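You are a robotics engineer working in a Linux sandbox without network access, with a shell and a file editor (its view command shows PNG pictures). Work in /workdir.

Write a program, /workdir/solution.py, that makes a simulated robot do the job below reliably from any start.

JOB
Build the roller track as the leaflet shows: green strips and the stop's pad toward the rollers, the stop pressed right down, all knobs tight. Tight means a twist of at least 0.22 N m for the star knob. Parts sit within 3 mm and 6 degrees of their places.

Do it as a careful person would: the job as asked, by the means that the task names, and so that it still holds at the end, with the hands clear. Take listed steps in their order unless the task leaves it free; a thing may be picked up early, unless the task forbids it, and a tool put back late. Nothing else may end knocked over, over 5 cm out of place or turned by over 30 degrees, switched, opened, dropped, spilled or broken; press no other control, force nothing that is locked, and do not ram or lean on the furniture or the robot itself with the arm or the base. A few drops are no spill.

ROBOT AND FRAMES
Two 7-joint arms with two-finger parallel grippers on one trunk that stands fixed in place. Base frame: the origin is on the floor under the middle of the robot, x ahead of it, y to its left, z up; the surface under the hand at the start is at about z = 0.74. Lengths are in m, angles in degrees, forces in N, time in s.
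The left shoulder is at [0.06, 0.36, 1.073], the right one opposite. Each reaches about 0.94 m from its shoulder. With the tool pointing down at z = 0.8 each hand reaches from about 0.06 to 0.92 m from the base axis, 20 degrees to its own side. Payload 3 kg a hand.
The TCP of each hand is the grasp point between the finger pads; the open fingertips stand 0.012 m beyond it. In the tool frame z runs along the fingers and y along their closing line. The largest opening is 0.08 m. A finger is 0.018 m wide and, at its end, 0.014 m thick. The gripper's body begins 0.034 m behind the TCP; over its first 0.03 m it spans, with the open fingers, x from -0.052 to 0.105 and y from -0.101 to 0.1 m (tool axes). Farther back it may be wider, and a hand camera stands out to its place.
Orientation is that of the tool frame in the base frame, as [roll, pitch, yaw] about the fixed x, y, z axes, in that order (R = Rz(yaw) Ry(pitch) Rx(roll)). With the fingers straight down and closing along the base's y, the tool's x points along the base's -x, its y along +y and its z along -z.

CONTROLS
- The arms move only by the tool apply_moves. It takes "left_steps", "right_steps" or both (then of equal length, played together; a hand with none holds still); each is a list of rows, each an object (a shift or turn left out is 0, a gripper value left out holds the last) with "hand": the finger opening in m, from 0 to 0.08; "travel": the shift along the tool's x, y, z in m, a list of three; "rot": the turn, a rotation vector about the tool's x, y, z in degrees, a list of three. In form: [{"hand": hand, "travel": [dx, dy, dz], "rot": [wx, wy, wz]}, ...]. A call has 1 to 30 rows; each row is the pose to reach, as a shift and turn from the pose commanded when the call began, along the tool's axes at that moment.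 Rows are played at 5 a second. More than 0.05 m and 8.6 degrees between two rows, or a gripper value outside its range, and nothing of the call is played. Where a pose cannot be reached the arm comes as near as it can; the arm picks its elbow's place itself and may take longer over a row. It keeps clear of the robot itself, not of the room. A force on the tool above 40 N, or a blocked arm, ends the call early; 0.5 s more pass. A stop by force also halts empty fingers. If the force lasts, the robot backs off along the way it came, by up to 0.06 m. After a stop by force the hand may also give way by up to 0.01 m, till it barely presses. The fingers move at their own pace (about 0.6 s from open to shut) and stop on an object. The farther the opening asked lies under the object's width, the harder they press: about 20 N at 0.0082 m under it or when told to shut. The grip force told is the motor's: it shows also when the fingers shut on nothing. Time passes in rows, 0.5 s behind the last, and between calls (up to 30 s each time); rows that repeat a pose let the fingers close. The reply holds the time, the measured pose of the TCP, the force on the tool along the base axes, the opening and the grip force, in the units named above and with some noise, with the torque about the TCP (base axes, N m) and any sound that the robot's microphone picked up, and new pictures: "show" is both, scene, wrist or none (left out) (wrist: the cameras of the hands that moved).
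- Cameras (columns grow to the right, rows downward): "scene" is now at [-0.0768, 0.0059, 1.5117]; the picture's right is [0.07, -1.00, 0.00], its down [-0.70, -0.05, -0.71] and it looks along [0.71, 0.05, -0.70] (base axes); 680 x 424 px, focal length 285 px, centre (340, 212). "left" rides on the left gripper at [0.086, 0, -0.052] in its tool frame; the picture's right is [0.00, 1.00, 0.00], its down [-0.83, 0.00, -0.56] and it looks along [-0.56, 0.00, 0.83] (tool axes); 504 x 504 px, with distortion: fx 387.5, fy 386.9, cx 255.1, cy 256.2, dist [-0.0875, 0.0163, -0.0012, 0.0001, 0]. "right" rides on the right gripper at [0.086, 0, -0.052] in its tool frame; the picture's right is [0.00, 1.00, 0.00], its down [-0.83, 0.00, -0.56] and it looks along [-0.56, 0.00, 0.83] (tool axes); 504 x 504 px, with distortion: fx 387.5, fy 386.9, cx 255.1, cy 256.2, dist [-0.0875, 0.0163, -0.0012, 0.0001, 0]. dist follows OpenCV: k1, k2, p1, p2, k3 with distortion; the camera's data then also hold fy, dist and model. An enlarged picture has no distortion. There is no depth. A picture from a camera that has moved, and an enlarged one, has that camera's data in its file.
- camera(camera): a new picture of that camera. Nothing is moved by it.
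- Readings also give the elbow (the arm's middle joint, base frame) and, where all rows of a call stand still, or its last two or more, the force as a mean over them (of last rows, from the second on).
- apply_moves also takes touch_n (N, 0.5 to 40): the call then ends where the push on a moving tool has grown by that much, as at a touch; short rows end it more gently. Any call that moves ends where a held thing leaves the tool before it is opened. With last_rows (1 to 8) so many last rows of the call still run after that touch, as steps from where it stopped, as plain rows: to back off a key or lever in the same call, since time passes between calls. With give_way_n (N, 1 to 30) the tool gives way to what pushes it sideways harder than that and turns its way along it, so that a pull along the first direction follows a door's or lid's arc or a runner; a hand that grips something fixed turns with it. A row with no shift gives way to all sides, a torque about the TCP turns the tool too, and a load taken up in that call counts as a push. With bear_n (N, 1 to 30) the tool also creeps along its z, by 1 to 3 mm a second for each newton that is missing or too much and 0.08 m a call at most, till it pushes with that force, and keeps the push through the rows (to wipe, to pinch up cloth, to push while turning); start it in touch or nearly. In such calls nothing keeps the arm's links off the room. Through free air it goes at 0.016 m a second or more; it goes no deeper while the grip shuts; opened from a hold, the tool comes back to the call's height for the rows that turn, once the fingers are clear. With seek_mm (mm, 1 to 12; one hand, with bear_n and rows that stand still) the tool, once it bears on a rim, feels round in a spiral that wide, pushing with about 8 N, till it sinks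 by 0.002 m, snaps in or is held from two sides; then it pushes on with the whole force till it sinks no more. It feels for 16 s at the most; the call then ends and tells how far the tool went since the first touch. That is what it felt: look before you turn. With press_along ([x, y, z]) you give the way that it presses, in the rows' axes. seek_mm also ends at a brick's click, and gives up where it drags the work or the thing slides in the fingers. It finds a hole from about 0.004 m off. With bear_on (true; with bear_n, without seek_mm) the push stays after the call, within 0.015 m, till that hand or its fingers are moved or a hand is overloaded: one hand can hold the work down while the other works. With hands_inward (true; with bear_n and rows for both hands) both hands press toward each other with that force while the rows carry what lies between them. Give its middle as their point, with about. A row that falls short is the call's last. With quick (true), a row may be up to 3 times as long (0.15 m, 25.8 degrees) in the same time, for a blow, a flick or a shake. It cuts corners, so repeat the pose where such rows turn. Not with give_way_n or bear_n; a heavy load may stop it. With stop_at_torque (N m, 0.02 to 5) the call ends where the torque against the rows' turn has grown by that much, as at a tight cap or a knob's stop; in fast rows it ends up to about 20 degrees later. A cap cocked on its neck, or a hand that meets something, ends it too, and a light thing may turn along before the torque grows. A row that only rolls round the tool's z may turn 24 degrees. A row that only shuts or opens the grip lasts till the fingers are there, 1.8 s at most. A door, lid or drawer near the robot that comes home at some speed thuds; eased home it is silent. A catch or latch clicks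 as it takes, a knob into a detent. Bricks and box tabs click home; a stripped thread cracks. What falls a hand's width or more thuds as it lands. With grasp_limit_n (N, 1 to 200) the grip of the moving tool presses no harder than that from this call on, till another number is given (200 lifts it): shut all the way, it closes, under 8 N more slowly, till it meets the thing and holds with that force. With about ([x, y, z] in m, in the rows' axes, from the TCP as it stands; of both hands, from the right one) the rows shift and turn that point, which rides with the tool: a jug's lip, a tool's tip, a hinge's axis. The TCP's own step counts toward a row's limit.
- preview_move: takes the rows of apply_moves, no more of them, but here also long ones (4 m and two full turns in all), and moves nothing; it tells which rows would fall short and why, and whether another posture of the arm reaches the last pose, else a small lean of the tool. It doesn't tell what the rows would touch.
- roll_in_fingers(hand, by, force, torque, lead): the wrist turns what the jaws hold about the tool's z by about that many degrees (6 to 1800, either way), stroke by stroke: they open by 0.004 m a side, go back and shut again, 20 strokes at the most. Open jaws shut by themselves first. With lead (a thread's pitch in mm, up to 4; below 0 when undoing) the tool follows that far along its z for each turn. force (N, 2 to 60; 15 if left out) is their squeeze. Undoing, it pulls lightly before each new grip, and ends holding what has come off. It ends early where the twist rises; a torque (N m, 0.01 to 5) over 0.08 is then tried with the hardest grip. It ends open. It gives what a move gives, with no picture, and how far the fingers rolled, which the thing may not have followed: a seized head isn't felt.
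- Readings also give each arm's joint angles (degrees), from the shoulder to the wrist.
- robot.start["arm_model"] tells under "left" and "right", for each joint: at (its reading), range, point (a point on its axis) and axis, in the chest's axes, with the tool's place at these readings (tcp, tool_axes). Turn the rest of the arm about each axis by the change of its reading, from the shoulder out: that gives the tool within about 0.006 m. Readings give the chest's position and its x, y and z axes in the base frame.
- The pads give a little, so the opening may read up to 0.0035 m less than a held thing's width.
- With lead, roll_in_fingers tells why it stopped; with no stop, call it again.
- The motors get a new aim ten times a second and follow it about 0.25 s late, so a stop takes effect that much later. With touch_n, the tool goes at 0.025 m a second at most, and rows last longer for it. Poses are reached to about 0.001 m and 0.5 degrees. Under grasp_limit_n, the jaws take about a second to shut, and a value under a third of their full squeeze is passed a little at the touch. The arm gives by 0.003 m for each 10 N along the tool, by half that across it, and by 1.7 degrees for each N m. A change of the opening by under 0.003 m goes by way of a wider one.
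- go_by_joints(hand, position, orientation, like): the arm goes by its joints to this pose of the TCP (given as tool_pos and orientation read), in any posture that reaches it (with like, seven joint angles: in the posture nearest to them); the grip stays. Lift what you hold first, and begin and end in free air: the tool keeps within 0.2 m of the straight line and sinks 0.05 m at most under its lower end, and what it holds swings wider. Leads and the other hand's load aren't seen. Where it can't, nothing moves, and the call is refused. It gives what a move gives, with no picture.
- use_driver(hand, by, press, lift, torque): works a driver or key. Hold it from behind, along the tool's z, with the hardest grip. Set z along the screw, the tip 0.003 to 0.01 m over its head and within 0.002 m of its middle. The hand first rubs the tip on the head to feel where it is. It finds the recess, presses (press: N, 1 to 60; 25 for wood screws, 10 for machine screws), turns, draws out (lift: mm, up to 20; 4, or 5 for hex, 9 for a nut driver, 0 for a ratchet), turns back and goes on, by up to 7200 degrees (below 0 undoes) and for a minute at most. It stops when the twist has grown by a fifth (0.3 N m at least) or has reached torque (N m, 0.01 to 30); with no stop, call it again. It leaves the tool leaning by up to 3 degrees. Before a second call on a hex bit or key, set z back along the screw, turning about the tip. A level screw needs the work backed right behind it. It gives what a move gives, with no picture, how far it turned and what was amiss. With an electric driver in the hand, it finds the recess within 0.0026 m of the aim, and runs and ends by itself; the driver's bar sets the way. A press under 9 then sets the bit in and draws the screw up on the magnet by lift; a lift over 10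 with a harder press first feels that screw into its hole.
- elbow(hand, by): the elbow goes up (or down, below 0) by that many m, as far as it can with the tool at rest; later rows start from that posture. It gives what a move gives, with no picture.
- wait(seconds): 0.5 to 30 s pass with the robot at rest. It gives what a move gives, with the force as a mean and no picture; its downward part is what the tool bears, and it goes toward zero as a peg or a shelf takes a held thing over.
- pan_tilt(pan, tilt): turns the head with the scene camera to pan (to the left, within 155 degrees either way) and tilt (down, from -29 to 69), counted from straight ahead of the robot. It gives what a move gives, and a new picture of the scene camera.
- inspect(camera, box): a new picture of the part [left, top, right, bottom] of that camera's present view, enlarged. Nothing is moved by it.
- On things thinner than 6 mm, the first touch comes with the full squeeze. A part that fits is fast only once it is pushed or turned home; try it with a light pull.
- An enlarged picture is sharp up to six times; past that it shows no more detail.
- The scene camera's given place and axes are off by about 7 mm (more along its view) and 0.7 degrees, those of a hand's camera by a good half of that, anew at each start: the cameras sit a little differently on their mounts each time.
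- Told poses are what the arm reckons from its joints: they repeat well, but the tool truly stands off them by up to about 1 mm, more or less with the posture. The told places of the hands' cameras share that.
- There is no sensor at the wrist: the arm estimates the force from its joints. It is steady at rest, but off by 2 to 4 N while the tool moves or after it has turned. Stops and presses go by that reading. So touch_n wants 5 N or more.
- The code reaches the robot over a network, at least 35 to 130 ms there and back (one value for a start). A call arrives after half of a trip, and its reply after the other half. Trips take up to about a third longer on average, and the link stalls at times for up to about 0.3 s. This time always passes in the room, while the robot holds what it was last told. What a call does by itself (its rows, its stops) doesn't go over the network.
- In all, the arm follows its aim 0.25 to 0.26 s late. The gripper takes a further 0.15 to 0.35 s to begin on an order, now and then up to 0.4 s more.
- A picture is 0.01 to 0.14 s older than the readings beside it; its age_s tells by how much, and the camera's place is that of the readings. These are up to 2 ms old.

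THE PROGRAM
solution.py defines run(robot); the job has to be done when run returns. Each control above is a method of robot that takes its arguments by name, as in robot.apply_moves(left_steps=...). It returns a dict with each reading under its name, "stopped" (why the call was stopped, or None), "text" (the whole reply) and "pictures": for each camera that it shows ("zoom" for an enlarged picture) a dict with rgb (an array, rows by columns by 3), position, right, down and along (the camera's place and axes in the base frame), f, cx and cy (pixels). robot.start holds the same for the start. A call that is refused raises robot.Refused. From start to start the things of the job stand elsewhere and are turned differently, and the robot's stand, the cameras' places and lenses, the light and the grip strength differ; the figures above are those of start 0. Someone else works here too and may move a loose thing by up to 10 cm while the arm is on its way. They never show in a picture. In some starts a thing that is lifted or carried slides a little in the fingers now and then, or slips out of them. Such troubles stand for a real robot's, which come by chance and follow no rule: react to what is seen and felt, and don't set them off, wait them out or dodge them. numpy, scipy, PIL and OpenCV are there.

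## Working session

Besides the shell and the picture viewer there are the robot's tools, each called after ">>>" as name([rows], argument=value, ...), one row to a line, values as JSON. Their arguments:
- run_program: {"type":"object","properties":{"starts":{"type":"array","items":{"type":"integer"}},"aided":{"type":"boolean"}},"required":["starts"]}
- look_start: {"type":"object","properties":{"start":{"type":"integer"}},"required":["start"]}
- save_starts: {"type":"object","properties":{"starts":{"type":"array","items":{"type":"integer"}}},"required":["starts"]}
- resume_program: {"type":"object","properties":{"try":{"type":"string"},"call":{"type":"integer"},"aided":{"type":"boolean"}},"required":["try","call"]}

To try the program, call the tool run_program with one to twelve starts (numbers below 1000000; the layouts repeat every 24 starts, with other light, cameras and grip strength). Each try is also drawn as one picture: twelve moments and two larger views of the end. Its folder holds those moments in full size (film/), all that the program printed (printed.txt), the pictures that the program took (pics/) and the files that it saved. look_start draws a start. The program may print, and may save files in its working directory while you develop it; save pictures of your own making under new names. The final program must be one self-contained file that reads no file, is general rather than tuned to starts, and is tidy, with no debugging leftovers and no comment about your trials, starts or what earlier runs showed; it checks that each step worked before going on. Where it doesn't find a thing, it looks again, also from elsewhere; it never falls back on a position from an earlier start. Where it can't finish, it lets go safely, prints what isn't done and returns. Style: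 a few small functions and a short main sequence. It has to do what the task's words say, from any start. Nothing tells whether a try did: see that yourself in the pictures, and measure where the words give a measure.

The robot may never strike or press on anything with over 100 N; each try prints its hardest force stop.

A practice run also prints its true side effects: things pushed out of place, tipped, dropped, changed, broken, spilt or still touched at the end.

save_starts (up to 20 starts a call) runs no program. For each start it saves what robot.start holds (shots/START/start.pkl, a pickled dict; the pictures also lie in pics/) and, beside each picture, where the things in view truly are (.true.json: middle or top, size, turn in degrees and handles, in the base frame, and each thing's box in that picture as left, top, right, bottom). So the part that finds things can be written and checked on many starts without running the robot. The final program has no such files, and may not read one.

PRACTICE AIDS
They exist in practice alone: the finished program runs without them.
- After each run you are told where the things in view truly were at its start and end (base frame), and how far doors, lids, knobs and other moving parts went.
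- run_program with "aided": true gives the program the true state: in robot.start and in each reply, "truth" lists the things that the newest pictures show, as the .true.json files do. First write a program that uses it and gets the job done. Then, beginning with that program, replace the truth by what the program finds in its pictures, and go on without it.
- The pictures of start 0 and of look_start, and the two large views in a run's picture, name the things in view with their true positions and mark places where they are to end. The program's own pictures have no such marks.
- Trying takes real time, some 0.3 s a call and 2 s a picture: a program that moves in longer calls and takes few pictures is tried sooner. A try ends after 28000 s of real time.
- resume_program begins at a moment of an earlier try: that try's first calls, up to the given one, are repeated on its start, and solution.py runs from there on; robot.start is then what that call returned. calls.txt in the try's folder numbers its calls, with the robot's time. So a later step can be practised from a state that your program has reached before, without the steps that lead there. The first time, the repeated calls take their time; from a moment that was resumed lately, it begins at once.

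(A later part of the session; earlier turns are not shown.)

```bash
cd /workdir && wc -l src/*.py && cat src/a_geom.py src/b_shapes.py
```

```text
   81 src/a_geom.py
  136 src/b_shapes.py
  185 src/c_vision.py
  109 src/d_hand.py
  271 src/e_skills.py
  253 src/f_steps.py
  110 src/z_debug.py
 1145 total
"""Build the roller track: six rollers, the end stop, two guide rails and four star knobs.

Parts are found by fitting models of their edges to the pictures of the hand cameras.
Poses are 4 x 4 matrices in the axes of the track's frame: the origin on the table between the four studs,
x away from the robot, y to its left. Lengths are in mm, angles in degrees.
"""
from collections import namedtuple
from contextlib import suppress
from itertools import product

import cv2
import numpy as np
from numpy.linalg import inv, norm
from scipy.spatial import ConvexHull
from scipy.spatial.transform import Rotation


class Trouble(Exception):
    """A step did not work."""


def check(condition, complaint):
    if not condition:
        raise Trouble(complaint)


# ---------------------------------------------------------------- poses

def pose(shift=(0, 0, 0), turn=(0, 0, 0)):
    """Pose from a position and a rotation vector."""
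    T = np.eye(4)
    T[:3, :3], T[:3, 3] = Rotation.from_rotvec(turn, degrees=True).as_matrix(), shift
    return T


def at(x=0, y=0, z=0, yaw=0):
    return pose((x, y, z), (0, 0, yaw))


def spot(T):
    return T[:3, 3].copy()


def turn_of(T):
    return Rotation.from_matrix(T[:3, :3]).as_rotvec(degrees=True)


def yaw_of(T):
    return np.degrees(np.arctan2(T[1, 0], T[0, 0]))


def lean_of(T):
    return np.degrees(np.arcsin(T[2, 0]))


def turned(T, yaw, point=(0, 0, 0)):
    """T turned about the vertical through one of its points."""
    return at(*apply(T, point), yaw) @ at(*-apply(T, point)) @ T


def between(T, other, share):
    return pose(spot(T) + share * spot(other - T), share * turn_of(other @ inv(T))) @ pose(turn=turn_of(T))


def wrap(angle, period=360):
    return (angle + period / 2) % period - period / 2


def apply(T, points):
    return np.asarray(points) @ T[:3, :3].T + T[:3, 3]


def unit(v):
    return v / np.maximum(norm(v, axis=-1, keepdims=True), 1e-12)


def grip(point=(0, 0, 0), yaw=0, lean=0):
    """Tool pose: the camera on the side that yaw names, the fingers leaning out that way."""
    return at(*point, yaw) @ pose(turn=(0, -lean, 0)) @ pose(turn=(180, 0, 0))


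# ---------------------------------------------------------------- models of the parts

def circle(radius, x=0, y=0, corners=24):
    angle = np.linspace(0, 2 * np.pi, corners, endpoint=False)
    return np.c_[x + radius * np.cos(angle), y + radius * np.sin(angle)]


def oblong(x0, x1, y0, y1):
    return [(x0, y0), (x1, y0), (x1, y1), (x0, y1)]


def bevelled(x, y, bevel):
    half = np.array([(x, y - bevel), (x - bevel, y), (bevel - x, y), (-x, y - bevel)])
    return np.r_[half, -half]


def solid(*levels, axis=2):
    """Corners of a solid whose outlines, given with their heights, are stacked along an axis."""
    return np.array([np.roll(np.c_[outline, np.full(len(outline), height)], axis + 1, axis=1)
                     for outline, height in levels], float)


def prism(outline, low, high, axis=2):
    return solid((outline, low), (outline, high), axis=axis)


class Shape:
    """A few solids, with points every step along their edges, and the rims of holes in the first one's top or the second one's bottom."""

    def __init__(self, step, *solids, holes=(), crease=32):
        self.crease = np.cos(np.radians(crease))  # a blunter edge shows only as part of the outline
        self.hulls = [np.unique(ConvexHull(s.reshape(-1, 3)).equations.round(5), axis=0) for s in solids]
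        edges = [((x + radius * c, radius * s, z), (-s, c, 0), (0, 0, up), (0, 0, up / 9), int(up < 0))
                 for x, z, radius, up in holes for c, s in circle(1, corners=16)]
        for number, s in enumerate(solids):
            beside = np.roll(s, -1, 1)
            walls = unit(np.cross(beside[1:] - s[:-1], s[1:] - beside[:-1]))
            lid = np.broadcast_to(unit(np.cross(s[0], beside[0]).sum(0)), s[:1].shape)
            faces = np.concatenate([-lid, walls, lid])
            for group in (s, beside, faces[:-1], faces[1:]), (s[:-1], s[1:], walls, np.roll(walls, 1, 1)):
                for a, b, face, other in np.stack(group, 2).reshape(-1, 4, 3):
                    for point in np.linspace(a, b, int(norm(b - a) / step) + 3)[1:-1]:
                        edges.append((point, unit(b - a), face, other, number))
        points, _, face, other, _ = edges = [np.array(column) for column in zip(*edges)]
        seam = sum(self.depth(points + a * face + b * other) > 0 for a in (-0.2, 0.2) for b in (-0.2, 0.2)) == 2
        self.points, *self.directions, self.owner = [column[~seam] for column in edges]
        self.middle = (points.min(0) + points.max(0)) / 2

    def add(self, shape, T):
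        """Take in another shape that stands at T."""
        self.points = np.r_[self.points, apply(T, shape.points)]
        self.directions = [np.r_[own, new @ T[:3, :3].T] for own, new in zip(self.directions, shape.directions)]
        self.owner = np.r_[self.owner, shape.owner + len(self.hulls)]
        self.hulls += [hull @ inv(T) for hull in shape.hulls]

    def depth(self, points):
        """How deep points lie inside; below 0 for those outside."""
        return -np.min([(points @ hull[:, :3].T + hull[:, 3]).max(1) for hull in self.hulls], 0)

    def hides(self, eye, points, owner=-1):
        """Which points lie behind one of the solids, their own apart."""
        hidden = np.zeros(len(points), bool)
        for number, hull in enumerate(self.hulls):
            out, rate = points @ hull[:, :3].T + hull[:, 3] + 0.2, (eye - points) @ hull[:, :3].T + 1e-9
            enters, leaves = np.where(rate < 0, -out / rate, 0).max(1), np.where(rate > 0, -out / rate, 1).min(1)
            hidden |= (enters.clip(0) < leaves) & (owner != number)
        return hidden

    def edges(self, eye):
        """Points and directions of the outline and the sharp edges that show from eye."""
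        sight, (along, face, other) = unit(eye - self.points), self.directions
        front, also = (face * sight).sum(1) > 0, (other * sight).sum(1) > 0
        sharp = (face * other).sum(1) < self.crease
        shown = np.flatnonzero(((front != also) | front & sharp) & (abs((sight * along).sum(1)) < 0.95))
        shown = shown[~self.hides(eye, self.points[shown], self.owner[shown])]
        return self.points[shown], along[shown]

    def bottom(self, T):
        return apply(T, self.points)[:, 2].min()

    def rests(self, levels, *turns):
        """Poses in which the shape may lie on these levels with its middle over the origin: upright first, then turned."""
        centred = [pose(turn=(x, y, 0)) @ at(yaw=spin) @ pose(-self.middle) for x, y, spin in ((0, 0, 0), *turns)]
        return [at(z=level - self.bottom(T)) @ T for level in levels for T in centred]


def frame_shape():
    solids = [prism(oblong(-66, 66, -205.5, -176), 10, 36)] + [prism(oblong(-108, 108, y, y + 36), 0, 8) for y in (-201, 126)]
    for x in -90, 66:
        solids.append(prism(oblong(x, x + 24, -205.5, 168), 8, 36))
        for y in range(-168, 169, 56):
            tooth = np.array([(-23.4, 36), (23.4, 36), (23.4, 46.4), (21.2, 50), (-21.2, 50), (-23.4, 46.4)]) + (y, 0)
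            tooth[:, 0] = np.where(tooth[:, 0] < -168, -205.5, np.minimum(tooth[:, 0], 168))
            solids.append(prism(tooth, x, x + 24, axis=0))
    for x, y, top in [(x, y, 80) for x in (-79, 79) for y in (-112, 112)] + [(-35, -190, 52), (35, -190, 52)]:
        solids.append(solid(*[(circle(radius, x, y, 12), z) for radius, z in ((3.8, 36), (3.8, top - 2), (3, top))]))
    return Shape(6, *solids)


def star(radius):
    phase = np.arange(72) * np.pi / 6
    return circle(radius + 1.42 * np.cos(phase) + 0.15 * np.cos(2 * phase), corners=72)


TRACK = frame_shape()
FINGER = Shape(99, solid((oblong(-13, 13, -1, 32), -40), (oblong(-10.5, 10.5, -1.5, 17), 13)))
GRIPPER = Shape(12, solid((oblong(-32, 32, -104, 104), -70), (oblong(-22, 22, -103, 103), -36)),
                prism(oblong(-52, 105, -30, 30), -70, -39), solid((oblong(-10, 10, -54, 54), -36), (oblong(-10, 10, -38, 38), 12)))
ROLLER = Shape(4, prism(circle(15, corners=36), -59.8, 59.8, 0), prism(circle(12.9), -64.2, 64.2, 0),
               prism(circle(3.9, corners=16), -77.8, 77.8, 0))
STOP = Shape(3, prism(bevelled(55, 12.1, 2), 0, 52), prism(oblong(-44.3, 44.3, 12, 19.6), 27.6, 48.7),
             holes=[(-35, 51, 4.1, 1), (35, 51, 4.1, 1)])
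RAIL = Shape(4, prism(bevelled(156, 11, 2), 0, 20), prism([(156, 11), (146, 16.5), (-146, 16.5), (-156, 11)], 7.3, 19.6),
             holes=[(-112, 18.8, 4.4, 1), (112, 18.8, 4.4, 1)])
KNOB = Shape(3, solid((star(14), 8), (star(15.5), 9.6), (star(15.5), 19.8), (star(13.3), 22)), prism(circle(9), 0, 8),
             holes=[(0, 21, 4.3, 1), (0, 0.6, 4.3, -1)], crease=70)


def rows(half, y, *heights):
    return np.array([(x, y, z) for x in np.linspace(-half, half, 15) for z in heights])


# sight: from how far the camera sees all of it; sure: the quality of fit that proves it; rests: how it may lie, as laid out first;
# marks: coloured points of its solids; spare: a place for it that both hands reach;
# slack: how far it may be off in the fingers, along and about the tool's axes
Part = namedtuple("Part", "name shape sight sure rests yaws marks spare slack", defaults=(None, (3, 1.5, 3, 1, 4, 1)))
TUMBLES = [(180, 0, 0)] + [(tilt, 0, spin) for tilt in (52, 155, 25) for spin in (0, 30)]
STEEL_ROLLER = Part("steel roller", ROLLER, 230, 0.39, ROLLER.rests((3, 13, 25, 38), (0, 14, 0), (0, -14, 0)),
                    range(-88, 90, 4), {"grey": rows(50, 0, 0)})
BRAKE_ROLLER = STEEL_ROLLER._replace(name="red roller", marks={"red": rows(50, 0, 0)})
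END_STOP = Part("stop", STOP, 200, 0.5, STOP.rests((0, 20, 52), (90, 0, 0), (-75, 0, 0), (0, 90, 0), (0, -90, 0)),
                range(-180, 180, 5), {"yellow": rows(25, 0, 15, 45)}, at(-79, 0, 50, -90))
GUIDE_RAIL = Part("rail", RAIL, 330, 0.55, RAIL.rests((0, 55), *[(roll, 0, 0) for roll in (-53, -90, 90, 180)], *[(0, tilt, 0) for tilt in (9, -9, 18, -18)]),
                  range(-180, 180, 2), {"grey": rows(100, 0, *range(3, 20, 2)), "green": rows(140, 14.5, 12, 15, 18)})
STAR_KNOB = Part("knob", KNOB, 170, 0.45, KNOB.rests((0,), *TUMBLES, (90, 0, 0), (90, 0, 30)) + KNOB.rests((46, 70), *TUMBLES),
                 range(-180, 180, 15), {}, at(-180), (2, 1, 2, 0.3, 0.3, 0.3))
```

```bash
cd /workdir && cat src/c_vision.py src/d_hand.py
```

```text
# ---------------------------------------------------------------- vision

LYING = (4, 4, 2, 0.3, 0.3, 4)  # how far a part may be off, along and about the frame's axes


def sample(image, pixels):
    pixels = pixels.astype(np.float32)
    return cv2.remap(image, pixels[..., 0], pixels[..., 1], cv2.INTER_LINEAR, borderMode=cv2.BORDER_REPLICATE)


class View:
    """A picture without distortion, its camera's pose, and the (shape, pose) pairs that cover parts of it."""

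    def __init__(self, picture, frame, mount, cover):
        self.lens = np.array([[picture["f"], 0, picture["cx"]], [0, picture.get("fy", picture["f"]), picture["cy"]], [0, 0, 1]])
        axes = np.c_[picture["right"], picture["down"], picture["along"]]
        self.pose = inv(frame) @ pose(1000 * np.array(picture["position"]), turn_of(axes)) @ mount
        image = cv2.undistort(np.float32(picture["rgb"]), self.lens, np.float64(picture.get("dist", np.zeros(5))))
        self.rgb, self.cover = cv2.GaussianBlur(image, (0, 0), 0.6), cover
        self.image = self.rgb - 80 * np.exp(-self.rgb / 40)  # more contrast in the dark
        self.heeded = np.pad(np.ones_like(image[5:-5, 5:-5, 0]), 5)

    def project(self, points):
        rays = apply(inv(self.pose), points) @ self.lens.T
        return rays[..., :2] / np.maximum(rays[..., 2:], 1)

    def ignore(self, shape):
        """Pay no more heed to the edges of a shape that stands at the origin."""
        points, _ = shape.edges(spot(self.pose))
        for pixel, distance in zip(self.project(points).round().astype(int).tolist(), norm(points - spot(self.pose), axis=1)):
            cv2.circle(self.heeded, pixel, round(3.5 * self.lens[0, 0] / distance), 0, -1)

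    def shows(self, points):
        shown = sample(self.heeded, self.project(points)[None])[0] == 1
        for shape, T in self.cover:
            shown &= ~shape.hides(spot(inv(T) @ self.pose), apply(inv(T), points))
        return shown

    def colours(self, points):
        cast = np.median(self.rgb[::8, ::8], (0, 1)) + 10
        red, green, blue = ((sample(self.rgb, self.project(points)[None])[0] + 10) / cast).T
        tests = {"green": green > 1.2 * red, "red": red > 1.6 * green, "yellow": green > 1.27 * blue, "black": green < 0.6}
        return np.select(list(tests.values()), list(tests), "grey")

    def outline(self, shape, T):
        """The edge points of a shape at T that face the camera, with their normals in the picture."""
        points, along = shape.edges(spot(inv(T) @ self.pose))
        tangent = unit(self.project(apply(T, points + along)) - self.project(apply(T, points)))
        return points, tangent[:, ::-1] * (1, -1)

    def match(self, shape, T, reach):
        """Pair edge points with picture edges up to reach pixels off; also tell how well they agree, 0 to 1."""
        points, normals = self.outline(shape, T)
        shown = self.shows(apply(T, points))
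        points, normals = points[shown], normals[shown]
        if len(points) < 12:
            return points[:0], normals[:0], normals[:0], 0
        pixels, steps = self.project(apply(T, points)), np.arange(-reach - 1, reach + 1.1, 0.5)
        line = pixels[:, None] + normals[:, None] * steps[:, None]
        profiles = np.array([sample(self.image, line + side * normals[:, None, ::-1] * (1, -1)) for side in (-1, 0, 1)])
        slope = norm((profiles[:, :, 2:] - profiles[:, :, :-2]).mean(0), axis=-1)
        askew = norm(profiles[2] - profiles[0], axis=-1)[:, 2:-2] / 2
        before, here, after = slope[:, :-2], slope[:, 1:-1], slope[:, 2:]
        peaks = here * ((here > before) & (here >= after) & (here > 8)) * np.exp(-(steps[2:-2] / reach) ** 2)
        rows = np.flatnonzero(peaks.any(1))
        best = rows, peaks[rows].argmax(1)
        off = steps[best[1] + 2] + (before - after)[best] / (before - 2 * here + after)[best] / 4
        agree = np.isin(np.arange(len(points)), rows[(abs(off) < 1.3) & (askew[best] < 0.35 * here[best])])
        return points[rows], pixels[rows] + normals[rows] * off[:, None], normals[rows], agreement(normals, agree)


def agreement(normals, agree):
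    """The share of edges that agree; the direction in which it is least counts most."""
    some, every = (normals.T * agree) @ normals + 2 * agree.mean() * np.eye(2), normals.T @ normals + 2 * np.eye(2)
    shares = np.linalg.eigvals(inv(every) @ some).real
    return np.cbrt(shares.prod() * shares.min())


def adjust(model, spread, reach):
    """Find the small numbers x for which model(x), a list of (view, shape, pose), fits the pictures."""
    spread = np.array(spread, float)
    x = np.zeros(len(spread))
    for reach in np.geomspace(reach, 2, 7):
        matches = [view.match(shape, T, reach) for view, shape, T in model(x * spread)]

        def misses(x):
            return np.concatenate([((view.project(apply(T, points)) - pixels) * normals).sum(1)
                                   for (view, _, T), (points, pixels, normals, _) in zip(model(x * spread), matches)])

        miss, step = misses(x), 0 * x
        slopes = np.array([(misses(x + d) - miss) / 0.01 for d in 0.01 * np.eye(len(x))])
        for _ in range(8):
            weighted = 0.2 * slopes / (1 + ((miss + step @ slopes) * 4 / reach) ** 2)
            step = -np.linalg.solve(weighted @ slopes.T + np.eye(len(x)), weighted @ miss + x)
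        x = x + step
    return x * spread, np.mean([match[3] for match in matches])


def fit(views, shape, T, spread, reach=8, axes=None):
    """Refine a pose that may be off by spread along and about some axes, else those of the frame."""
    axes = at(*spot(T)) if axes is None else axes

    def moved(x):
        return axes @ pose(x[:3], x[3:]) @ inv(axes) @ T

    x, quality = adjust(lambda x: [(view, shape, moved(x)) for view in views], spread, reach)
    return moved(x), quality


def edge_maps(view, width):
    """For eight directions, how clear an edge lies within width pixels of each pixel."""
    dx, dy = [cv2.Sobel(view.image, -1, *order) / 8 for order in ((1, 0), (0, 1))]
    strength, maps = norm(np.hypot(dx, dy), axis=2) + 1e-3, []
    for angle in np.arange(8) * np.pi / 8:
        across = norm(dx * np.cos(angle) + dy * np.sin(angle), axis=2)
        clear = view.heeded * np.float32((across / strength) ** 8 * across ** 2 / (across ** 2 + 12 ** 2))
        maps.append(cv2.blur(cv2.dilate(clear, np.ones((width, width))), (3, 3)))
    return np.pad(maps, ((0, 0), (1, 1), (1, 1)), constant_values=0.2)


def likeness(view, maps, shape, T, shifts):
    """For each shift from T, how much of the shape's outline lies on edges; a few points sort out the hopeless ones first."""
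    (points, normals), camera, score = view.outline(shape, T), view.lens @ inv(view.pose)[:3], np.ones(len(shifts))
    for count in 20, 120:
        some, hopeful = np.linspace(0, len(points) - 1, count).astype(int), score > 0.25
        direction = np.round(np.arctan2(*normals[some].T[::-1]) * 8 / np.pi).astype(int) % 8
        u, v, depth = np.float32(camera[:, :3] @ shifts[hopeful].T)[..., None] + np.float32(apply(camera @ T, points[some]).T)[:, None]
        rows, columns = [(c / depth + 1.5).astype(int).clip(0, size - 1) for c, size in zip((v, u), maps.shape[1:])]
        rarity = np.float32(np.bincount(direction)[direction] ** -0.4)
        score[hopeful] = maps[direction, rows, columns] @ rarity / rarity.sum()
    return score


def search(view, shape, T, span, yaws, step, count):
    """The count most likely poses of a shape that is shifted from T by up to span and turned by one of yaws."""
    line = np.arange(-span, span + 1, step)
    shifts = np.stack(np.meshgrid(line, line, 0), -1).reshape(-1, 3)
    maps = edge_maps(view, int(step * view.lens[0, 0] / norm(spot(T) - spot(view.pose)) / 2) * 2 + 1)
    found, best = [], []
    for yaw in yaws:
        score = likeness(view, maps, shape, turned(T, yaw, shape.middle), shifts).reshape(len(line), -1)
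        for peak in np.flatnonzero((score == cv2.dilate(score, np.ones((5, 5)))) & (score > 0.25)):
            found.append((score.flat[peak], yaw, shifts[peak]))
    for _, yaw, shift in sorted(found, key=lambda f: -f[0])[:40 * count]:
        if all(norm(shift - other) > 2 * step or abs(wrap(yaw - turn)) > 90 for turn, other in best):
            best.append((yaw, shift))
    return [pose(shift) @ turned(T, yaw, shape.middle) for yaw, shift in best[:count]]


def coloured(view, part, T):
    """Whether the picture shows the colours of a part at T; a strip or pad may cover the body, and the body them."""
    for owner, (colour, marks) in enumerate(part.marks.items()):
        covered = part.shape.hides(spot(inv(T) @ view.pose), marks, owner) & (part.shape is not ROLLER)
        if np.mean(covered | (view.colours(apply(T, marks)) == colour)) < 0.6:
            return False
    return True


def plausible(view, shape, T):
    """Whether a loose part at T is in sight, stays out of the track, and is borne by the track or the table."""
    points = apply(T, shape.points)
    in_sight = view.shows(apply(T, view.outline(shape, T)[0])).mean() > 0.4 and TRACK.hides(spot(view.pose), points).mean() < 0.5
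    sunk = TRACK.depth(0.7 * points + 0.3 * points.mean(0)) > 2
    return in_sight and sunk.mean() < 0.05 and -7 < shape.bottom(T) < (80 if off_frame(points).min() < 0 else 25)


def recognise(view, part, point, span, count, rests):
    """Where the picture shows loose parts of a kind within span of a point: (pose, quality), the best first."""
    eye, fallen, fits, found = spot(view.pose), (4, 4, 5) + 3 * (max(4, 0.6 * part.yaws.step),), [], []
    view.ignore(TRACK)
    for rest in rests:
        spread = LYING if abs(rest[2, :3]).max() > 0.99 else fallen
        doubt = 0.03 * (rest is not part.rests[0]) if rest[2, 2] > 0.99 else 0.1
        x, y, _ = eye + (point - eye) * (apply(rest, part.shape.middle) - eye)[2] / (point - eye)[2]
        for T in search(view, part.shape, at(x, y) @ rest, span, part.yaws, min(part.sight / 65, span / 16), count):
            T, quality = fit([view], part.shape, T, spread, 6)
            if quality - doubt > part.sure - 0.12 and coloured(view, part, T) and plausible(view, part.shape, T):
                fits.append((T, quality - doubt))
        if span < part.sight / 2 and any(quality > part.sure + 0.22 for _, quality in fits):
            break
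    for T, quality in sorted(fits, key=lambda fitted: -fitted[1]):
        middles = view.project([apply(other, part.shape.middle) for other, _ in found + [(T, quality)]])
        if (norm(middles[:-1] - middles[-1], axis=1) > 20).all():
            found.append((T, quality))
    return found


# ---------------------------------------------------------------- motion

def play(plan, step=45, turn=8, hold=0, width=None, **options):
    """Move the hands of plan, {hand: poses}, together along straight lines; tell if a touch or twist ended it."""
    paths = {hand: [hand.pose] for hand in plan}
    for goals in zip(*plan.values()):
        legs = [inv(path[-1]) @ goal for path, goal in zip(paths.values(), goals)]
        count = int(max(max(norm(spot(leg)) / step, norm(turn_of(leg)) / turn) for leg in legs)) + 1
        for path, goal in zip(paths.values(), goals):
            path += [between(path[-1], goal, (n + 1) / count) for n in range(count)]
    jaws = {} if width is None else {"hand": width / 1000}
    for first in range(0, len(path) - 1 + hold, 30):
        for hand, path in paths.items():
            start, *rows = (path + path[-1:] * hold)[first:first + 31]
            options[hand.side + "_steps"] = [dict(jaws, travel=(spot(T) / 1000).tolist(), rot=turn_of(T).tolist())
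                                             for T in inv(start) @ rows]
        reply = hand.robot.apply_moves(**options)
        for hand in plan:
            hand.note(reply)
        if reply["stopped"]:
            check("asked" in reply["stopped"], reply["stopped"])
            return True
    if any("out of reach" in key for key in reply):
        check(all(norm(spot(hand.pose - paths[hand][-1])) < 8 for hand in plan), "a pose is out of reach")
    return False


def off_frame(points):
    """How far points lie beside the frame, seen from above."""
    return (abs(points[..., :2] - (0, -19)) - (95, 187)).max(-1)


class Hand:
    """An arm with its gripper and camera."""

    def __init__(self, robot, side):
        self.robot, self.side, self.sign = robot, side, 1 if side == "left" else -1
        self.frame = at(800, 0, 740)  # the frame's pose as this arm reckons it; till it is found, the table ahead
        self.mount = at()  # how the camera stands off its told place
        self.part = self.held = self.source = None  # the held part, its pose in the hand, and where the hand took it
        self.note(robot.wait(seconds=0.5))

    def note(self, reply):
        position, angles, width = [reply[f"{self.side}_{name}"] for name in ("tool_pos", "orientation", "width")]
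        turn = Rotation.from_euler("xyz", angles, degrees=True).as_rotvec(degrees=True)
        self.pose, self.width = inv(self.frame) @ pose(1000 * np.array(position), turn), 1000 * width

    def move(self, *goals, **options):
        return play({self: goals or [self.pose]}, **options)

    def shift(self, x=0, y=0, z=0, **options):
        return self.move(at(x, y, z) @ self.pose, **options)

    def jaws(self, width):
        self.move(width=width, hold=1)

    def twist(self, T):
        """How far the wrist is wound from the middle of its range at a pose."""
        return wrap(self.sign * yaw_of(T) - 115)

    def reaches(self, T):
        """Whether the wrist, 225 mm behind the fingers and 23 degrees aside, is within the arm's length."""
        ray = spot(self.frame @ T) - (60, 360 * self.sign, 1073)
        angle = np.arccos(unit(ray) @ T[:3, 2]) - np.radians(23)
        return ray @ ray + 225 ** 2 - 450 * norm(ray) * np.cos(angle) < 713 ** 2

    def manages(self, T):
        return self.reaches(T) and abs(self.twist(T)) < 157 and self.sign * apply(T, (0, 0, -200))[1] > -150

    def free(self, T):
        """T, drawn into reach and raised till hand and load just clear the loose parts and the frame."""
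        while not self.reaches(T):
            T = pose(3 * unit((-760, 360 * self.sign, 100) - spot(T))) @ T
        points = apply(T, np.r_[GRIPPER.points, apply(self.held, self.part.shape.points)] if self.part else GRIPPER.points)
        return at(z=max(0, *np.interp(off_frame(points), (25, 65), (TRACK.points[:, 2].max() + 10, 42)) - points[:, 2])) @ T

    def travel(self, *goals, **options):
        """Go up, over some poses and down to the last one, turning the way that the wrist allows."""
        way = []
        for start, goal in zip((self.pose, *goals), goals):
            yaw = self.sign * (self.twist(goal) - self.twist(start))
            shares = np.linspace(0, 1, int(max(norm(spot(goal - start)) / 24, abs(yaw) / 7)) + 2)[bool(way):]
            way += [self.free(turned(between(start, turned(goal, -yaw), share), share * yaw)) for share in shares]
        self.move(*way, goal, step=30, hold=1, **options)

    def swing(self, goal):
        """Go by the joints to a pose high above the table, with the elbow up and the wrist straight."""
        if spot(self.pose)[2] < 190 or self.width < 75:
            self.shift(z=max(200 - spot(self.pose)[2], 0), width=80)
        T = self.frame @ self.free(goal)
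        self.note(self.robot.go_by_joints(
            hand=self.side, position=(spot(T) / 1000).tolist(), like=[10, 40, 5, 100, 0, 30, self.twist(goal) - 50],
            orientation=Rotation.from_matrix(T[:3, :3]).as_euler("xyz", degrees=True).tolist()))

    def rest(self):
        aside = grip((-200, 400 * self.sign, 260), 90 * self.sign)
        if norm(spot(aside - self.pose)) > 20:
            self.swing(aside)

    def look(self):
        fingers = [(FINGER, self.pose @ at(yaw=yaw) @ at(y=self.width / 2)) for yaw in (0, 180)]
        return View(self.robot.camera(camera=self.side)["pictures"][self.side], self.frame, self.mount, fingers)


def aim(point, distance, yaw, lean):
    """Tool pose from which the hand's camera looks at a point."""
    return grip(point, yaw, lean) @ at(0.56 * distance - 86, 0, 52 - 0.83 * distance)
```

```bash
cd /workdir && cat src/e_skills.py
```

```text
# ---------------------------------------------------------------- finding, taking and setting down

left_at = {}  # by name, the pose at which a loose part was last let go or lost
barred = []  # the tool poses on the way to which the fingers met something


def find_frame(hand):
    """Find the frame and, from four views of it, how the hand's camera sits."""
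    views, fits = [], []
    for x, y, distance, yaw, lean in (0, 20, 300, 165, 0), (0, 50, 260, 90, 0), (10, 60, 260, 20, 20), (50, 80, 220, -20, 45):
        hand.move(aim((x, y * hand.sign, 45), distance, yaw * hand.sign, lean), hold=1)
        views.append(hand.look())
    for view in views:
        guess, _ = max((fit([view], TRACK, T, (8, 8, 6, 1, 1, 2)) for T in search(view, TRACK, at(), 120, range(-10, 11, 2), 4, 4)),
                       key=lambda found: found[1])
        x, quality = adjust(lambda x: [(v, TRACK, v.pose @ inv(v.pose @ pose(x[6:9], x[9:])) @ guess @ pose(x[:3], x[3:6])) for v in views],
                            (8, 8, 6, 1, 1, 2, 5, 5, 5, 1, 1, 1), 16)
        fits.append((quality, guess @ pose(x[:3], x[3:6]), pose(x[6:9], x[9:])))
    quality, T, mount = max(fits, key=lambda found: found[0])
    check(quality > 0.38, "the frame isn't found")
    hand.frame, hand.pose, hand.mount = hand.frame @ T, inv(T) @ hand.pose, mount


def sightings(hand, part):
    """Poses that the part seems to have: around where it was left, then as laid out, then lying any way."""
    places = [(x, y * hand.sign, yaw) for x, y, yaw in ((-90, 340, 90), (-160, 260, 160), (-160, 40, 150), (-90, 480, 90))]
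    surveys = [(*place, part.rests[:1]) for place in places[:2]] + [(*place, part.rests) for place in [(0, 0, 10)] + places]
    if part.name in left_at:
        surveys[:0] = [(*spot(left_at[part.name])[:2], yaw, part.rests) for yaw in (90, 150)]
        yield left_at.pop(part.name)
    for x, y, yaw, rests in surveys:
        hand.swing(aim((x, y, 0), 420, yaw * hand.sign, 25))
        found = recognise(hand.look(), part, (x, y, 0), 290, 12, rests)
        if rests is part.rests:
            found.sort(key=lambda seen: norm(spot(seen[0]) - (x, y, 0)) / 600 - min(seen[1], part.sure + 0.1))
        else:
            found.sort(key=lambda seen: (-min(seen[1], part.sure + 0.1), norm(spot(seen[0]) - (-760, 360 * hand.sign, 0))))
        yield from (T for T, _ in found)


def cramped(G):
    """How deep the gripper would go into the track; each time that it has met something at this pose counts too."""
    met = sum(norm(spot(G - other)) < 6 and norm(turn_of(inv(G) @ other)) < 9 for other in barred)
    return GRIPPER.depth(apply(inv(G), TRACK.points)).max(initial=0) + 4 * met


def choose(hand, grips):
    """Of the grips that the hand manages, the first that has room enough, else the one that has most."""
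    return min(filter(hand.manages, grips), key=lambda G: max(cramped(G), 3), default=None)


def upright(T):
    return bool(T[2, 2] > 0.88)


def breadth(part, held):
    """How far apart the fingers are when they hold a part at this pose in the hand."""
    return np.ptp(apply(held, part.shape.points)[:, 1])


def which_way_up(hand, T):
    """From above, a rail looks much the same upside down: tell its pose by a look from the side of its strip."""
    yaw = yaw_of(T) + np.copysign(90, T[2, 2])
    aims = [aim(apply(T, RAIL.middle), 180, yaw + aside, 0) for aside in (0, 25, -25)]
    hand.travel(choose(hand, map(hand.free, aims)))
    view = hand.look()
    return max(T, T @ pose((0, 0, 20), (0, 180, 0)), key=lambda T: fit([view], RAIL, T, LYING)[1] + 0.06 * T[2, 2])


def find(hand, part, grips):
    """Poses of loose parts of a kind, each seen from near, if possible from the side of one of grips(pose)."""
    for T in sightings(hand, part):
        middle = apply(T, part.shape.middle)
        G = choose(hand, grips(T) * upright(T) + [grip(middle - (15, 0, 0), yaw * hand.sign, lean) for yaw, lean in ((150, 0), (0, 20), (0, 45))])
        if G is not None:
            hand.travel(hand.free(aim(middle, part.sight, yaw_of(G), max(lean_of(G), part.sight / 8 - 16))), width=80)
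            for T, quality in recognise(hand.look(), part, middle, 40, 4, part.rests)[:1]:
                if quality > part.sure:
                    yield which_way_up(hand, T) if part is GUIDE_RAIL else T


def grasp(hand, part, T, G):
    """Grip the part that lies at T with the tool at G, unless it has been moved meanwhile."""
    width = breadth(part, inv(G) @ T)
    hand.travel(at(z=45) @ G, width=width + 2 * max(8 - cramped(G), 3))
    if lower([hand], spot(hand.pose - G)[2], 8) > 3.5:
        barred.append(G)
        left_at[part.name] = T
        raise Trouble(f"the fingers don't get round the {part.name}")
    seen = refit([hand.look()], part, T, (2, 2, 1, 0.3, 0.3, 1))
    leeway = 2 if part is GUIDE_RAIL and spot(T)[2] < 2 else 5  # a rail's ends are out of view: a long shift may show but little
    check(apart(part, seen, T) < leeway, f"the {part.name} has moved")
    hand.jaws(0)
    check(abs(hand.width - width) < 4.5, f"the fingers don't hold the {part.name}")
    held = inv(hand.pose) @ seen
    hand.part, hand.held, hand.source = part, at(y=-apply(held, part.shape.middle)[1]) @ held, hand.pose


def top_of(part, T):
    """Where the fingers take a part that lies at T in any way."""
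    x, y, _ = apply(T, part.shape.middle)
    return at(x, y, max(apply(T, part.shape.points)[:, 2].max() - 12, 16.5), yaw_of(T if abs(T[2, 0]) < 0.5 else T[:, 2:]))


def ways_to_turn(hand, part, T, grips):
    """Ways to lay a part better than it lies at T: how bad the outcome is, and the tool poses to take it and to put it down."""
    def badness(T):
        usable = upright(T) and any(map(hand.manages, grips(at(*spot(T), yaw_of(T)))))
        return np.degrees(np.arccos(T[2, 2].clip(-1, 1))) - 50 * T[2, 0] ** 8 * (part is END_STOP) - 40 * usable

    leans = (0, -28, 27, 52, 62) if part.spare is not None else ()
    for G in filter(hand.manages, [top_of(part, T) @ grip(yaw=yaw, lean=lean) for yaw in range(0, 360, 30) for lean in leans]):
        held = inv(G) @ T
        if breadth(part, held) < 60 and GRIPPER.bottom(G) > 0 and part.shape.bottom(held) > -37:
            for put in [grip(yaw=yaw, lean=lean) for yaw in (0, 180) for lean in leans]:
                height = -min(part.shape.bottom(put @ held), GRIPPER.bottom(put) - 2)
                drop, put = height + part.shape.bottom(put @ held), part.spare @ at(z=height) @ put
                if hand.manages(put) and badness(put @ held) < badness(T) - 30:
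                    yield badness(put @ held) + 0.8 * drop + 20 * (cramped(G) + cramped(put)) + breadth(part, held), G, put


def ways_to_roll(hand, T):
    """The same for a rail: tip it toward the robot with the lower finger between two rollers; once upright, lay it on the table."""
    if upright(T):
        place, yaw = at(-220, 120 * hand.sign), -90
    else:
        place = at(-36, 28 + 28 * hand.sign, 55, -3 * hand.sign) @ pose(turn=(0, -56, 0))
        yaw = np.copysign(90, T[2, 1] - 0.3 * T[2, 2])
    for side, lean in product((0, 180), (0, -13, 20, 30)):
        G, put = top_of(GUIDE_RAIL, T) @ grip((0, 0, 3), side, lean), place @ grip(yaw=yaw + side, lean=lean)
        put = at(z=spot(place)[2] - RAIL.bottom(put @ inv(G) @ T)) @ put
        if hand.manages(G) and hand.manages(put):
            yield abs(lean) + cramped(G) + abs(hand.twist(put)) / 50, G, put


def rake(hand, part, T):
    """With the shut fingers, draw a part away from the near side or an end of the frame."""
    x, y, _ = apply(T, part.shape.middle)
    start, way = (at(-104, y, 23, 180), 58) if x < -95 else (at(x, 200 * np.sign(y) - 19, 23, 90 * np.sign(y)), 24)
    G = choose(hand, [start @ grip(lean=lean) for lean in (0, -12, -24)])
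    check(G is not None, f"the {part.name} lies too near the frame")
    hand.travel(at(z=60) @ G, width=0)
    lower([hand], 60, 6)
    hand.shift(*start[:3, :3] @ (way, 0, -3), step=6)
    hand.shift(z=60)
    left_at[part.name] = pose(way * start[:3, 0] / 2) @ T


def take(hand, part, grips, tries_left=6):
    """Find a part and take it with one of grips(pose); if it lies badly, first rake it clear or turn it over."""
    check(tries_left, f"the {part.name} stays lying badly")
    for T in find(hand, part, grips):
        G, put = choose(hand, grips(T) * upright(T)), None
        if G is None:
            ways = ways_to_roll(hand, T) if part is GUIDE_RAIL else ways_to_turn(hand, part, T, grips)
            _, G, put = min(ways, key=lambda way: way[0], default=[None] * 3)
        if G is None:
            continue
        if cramped(G) > 7 and 0 < off_frame(apply(T, part.shape.middle)) < 70:
            rake(hand, part, T)
        elif put is None:
            return grasp(hand, part, T, G)
        else:
            grasp(hand, part, T, G)
            put_down(hand, put)
        return take(hand, part, grips, tries_left - 1)
    raise Trouble(f"no loose {part.name} is found within reach")


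def apart(part, T, other):
    """The farthest that a point of the part lies apart at two poses; height, which is seen less well, counts less."""
    return norm((apply(T, part.shape.points) - apply(other, part.shape.points)) * (1, 1, 0.4), axis=1).max()


def refit(views, part, T, spread, axes=None, least=0.26):
    """Fit a part near T; as long as no fit is good, begin anew from poses ever farther off."""
    axes, fits = at(*spot(T)) if axes is None else axes, []
    for x in np.random.default_rng(0).normal(size=(40, 6)) * np.outer(np.linspace(0, 2, 40), spread):
        fits += [fit(views, part.shape, axes @ pose(x[:3], x[3:]) @ inv(axes) @ T, spread, reach, axes) for reach in (7, 24)]
        best, quality = max(fits, key=lambda found: found[1] - 0.003 * apart(part, found[0], T))
        if quality > max(0.55 - 0.004 * len(fits), least):
            break
    check(quality > least, f"the {part.name} isn't seen where it should be")
    return best


def lower(hands, depth, step=2, push=10):
    """Lower the hands by depth (below 0: raise them), or till they are held up twice in the same place; tell what is left of it."""
    goal, before = spot(hands[0].pose)[2] - depth, np.inf
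    for _ in range(4):
        touched = play({hand: [at(z=-depth) @ hand.pose] for hand in hands}, step, touch_n=push)
        depth = spot(hands[0].pose)[2] - goal
        if not touched or abs(depth) < 2.5 or abs(before - depth) < 1:
            break
        before = depth
    return depth


def measure(hands, part, T, spread, **options):
    """The pose of a part near T, measured against the track around it."""
    views = [hand.look() for hand in hands]
    for view in views:
        fingers, view.cover = view.cover, view.cover + [(part.shape, T)]
        off, quality = fit([view], TRACK, at(), (1.5, 1.5, 1.5, 0.1, 0.1, 0.1))
        view.cover = fingers
        if quality > 0.35:
            view.pose = inv(off) @ view.pose
    return refit(views, part, T, spread, **options)


def miss(hand, goal, helpers):
    """Look at the held part, and tell how far it is from a pose."""
    check(abs(hand.width - breadth(hand.part, hand.held)) < 5, f"the {hand.part.name} has slipped out")
    T = measure([hand, *helpers], hand.part, hand.pose @ hand.held, hand.part.slack, axes=hand.pose)
    hand.held = inv(hand.pose) @ T
    return apart(hand.part, T, goal)


def carry(hand, goal, via):
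    """Carry the held part over some places to a little above a pose."""
    hand.travel(*([at(x, y, 0, yaw_of(goal)) for x, y in via] + [at(z=20) @ goal]) @ inv(hand.held))


def line_up(hand, goal, tolerance, helpers=()):
    """Bring the held part to a pose by sight."""
    for _ in range(6):
        if miss(hand, goal, helpers) < tolerance:
            break
        hand.move(goal @ inv(hand.held), step=8, hold=1)


def set_down(hand, seat, gap, via=(), helpers=(), tolerance=1.2, push=10):
    """Line the held part up gap above a seat, lower it, and let go once it is seen to sit there."""
    above = at(z=gap) @ seat
    carry(hand, above, via)
    for _ in range(3):
        line_up(hand, above, tolerance, helpers)
        lower([hand], gap + 1.5, push=push)
        if miss(hand, seat, helpers) < 2 + tolerance and spot(hand.pose @ hand.held - seat)[2] < 3.5 * tolerance:
            return let_go(hand)
        hand.shift(z=spot(above - hand.pose @ hand.held)[2], step=4)
    raise Trouble(f"the {hand.part.name} doesn't go into its place")


def put_down(hand, *way):
    """Carry the held part over some tool poses, lower it to the last one by feel, and let go."""
    with suppress(Trouble):
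        hand.travel(*at(z=20) @ way)
    check(hand.width > 10, f"the {hand.part.name} has slipped out")
    lower([hand], spot(hand.pose - way[-1])[2] + 1, 4)
    let_go(hand)


def let_go(hand):
    if hand.part:
        left_at[hand.part.name] = hand.pose @ hand.held
    hand.jaws(min(hand.width + (10 if hand.part else 4), 80))
    hand.part = None
    closing = hand.pose[:3, 1]
    hand.shift(*60 * unit((0, 0, 1) - closing[2] * closing), step=20, hold=1)


def confirm(hands, part, seat, tolerance=2.5):
    """Check that a part sits in its place, and count it as part of the track."""
    T = left_at[part.name] = measure(hands, part, seat, (1.5, 1.5, 1.5, 0.4, 0.4, 1), least=0.4)
    x, y, z = spot(T - seat)
    check(np.hypot(x, y) < 2.8 and z < tolerance and apart(part, T, seat) < 4, f"the {part.name} doesn't sit right")
    del left_at[part.name]
    TRACK.add(part.shape, seat)
```

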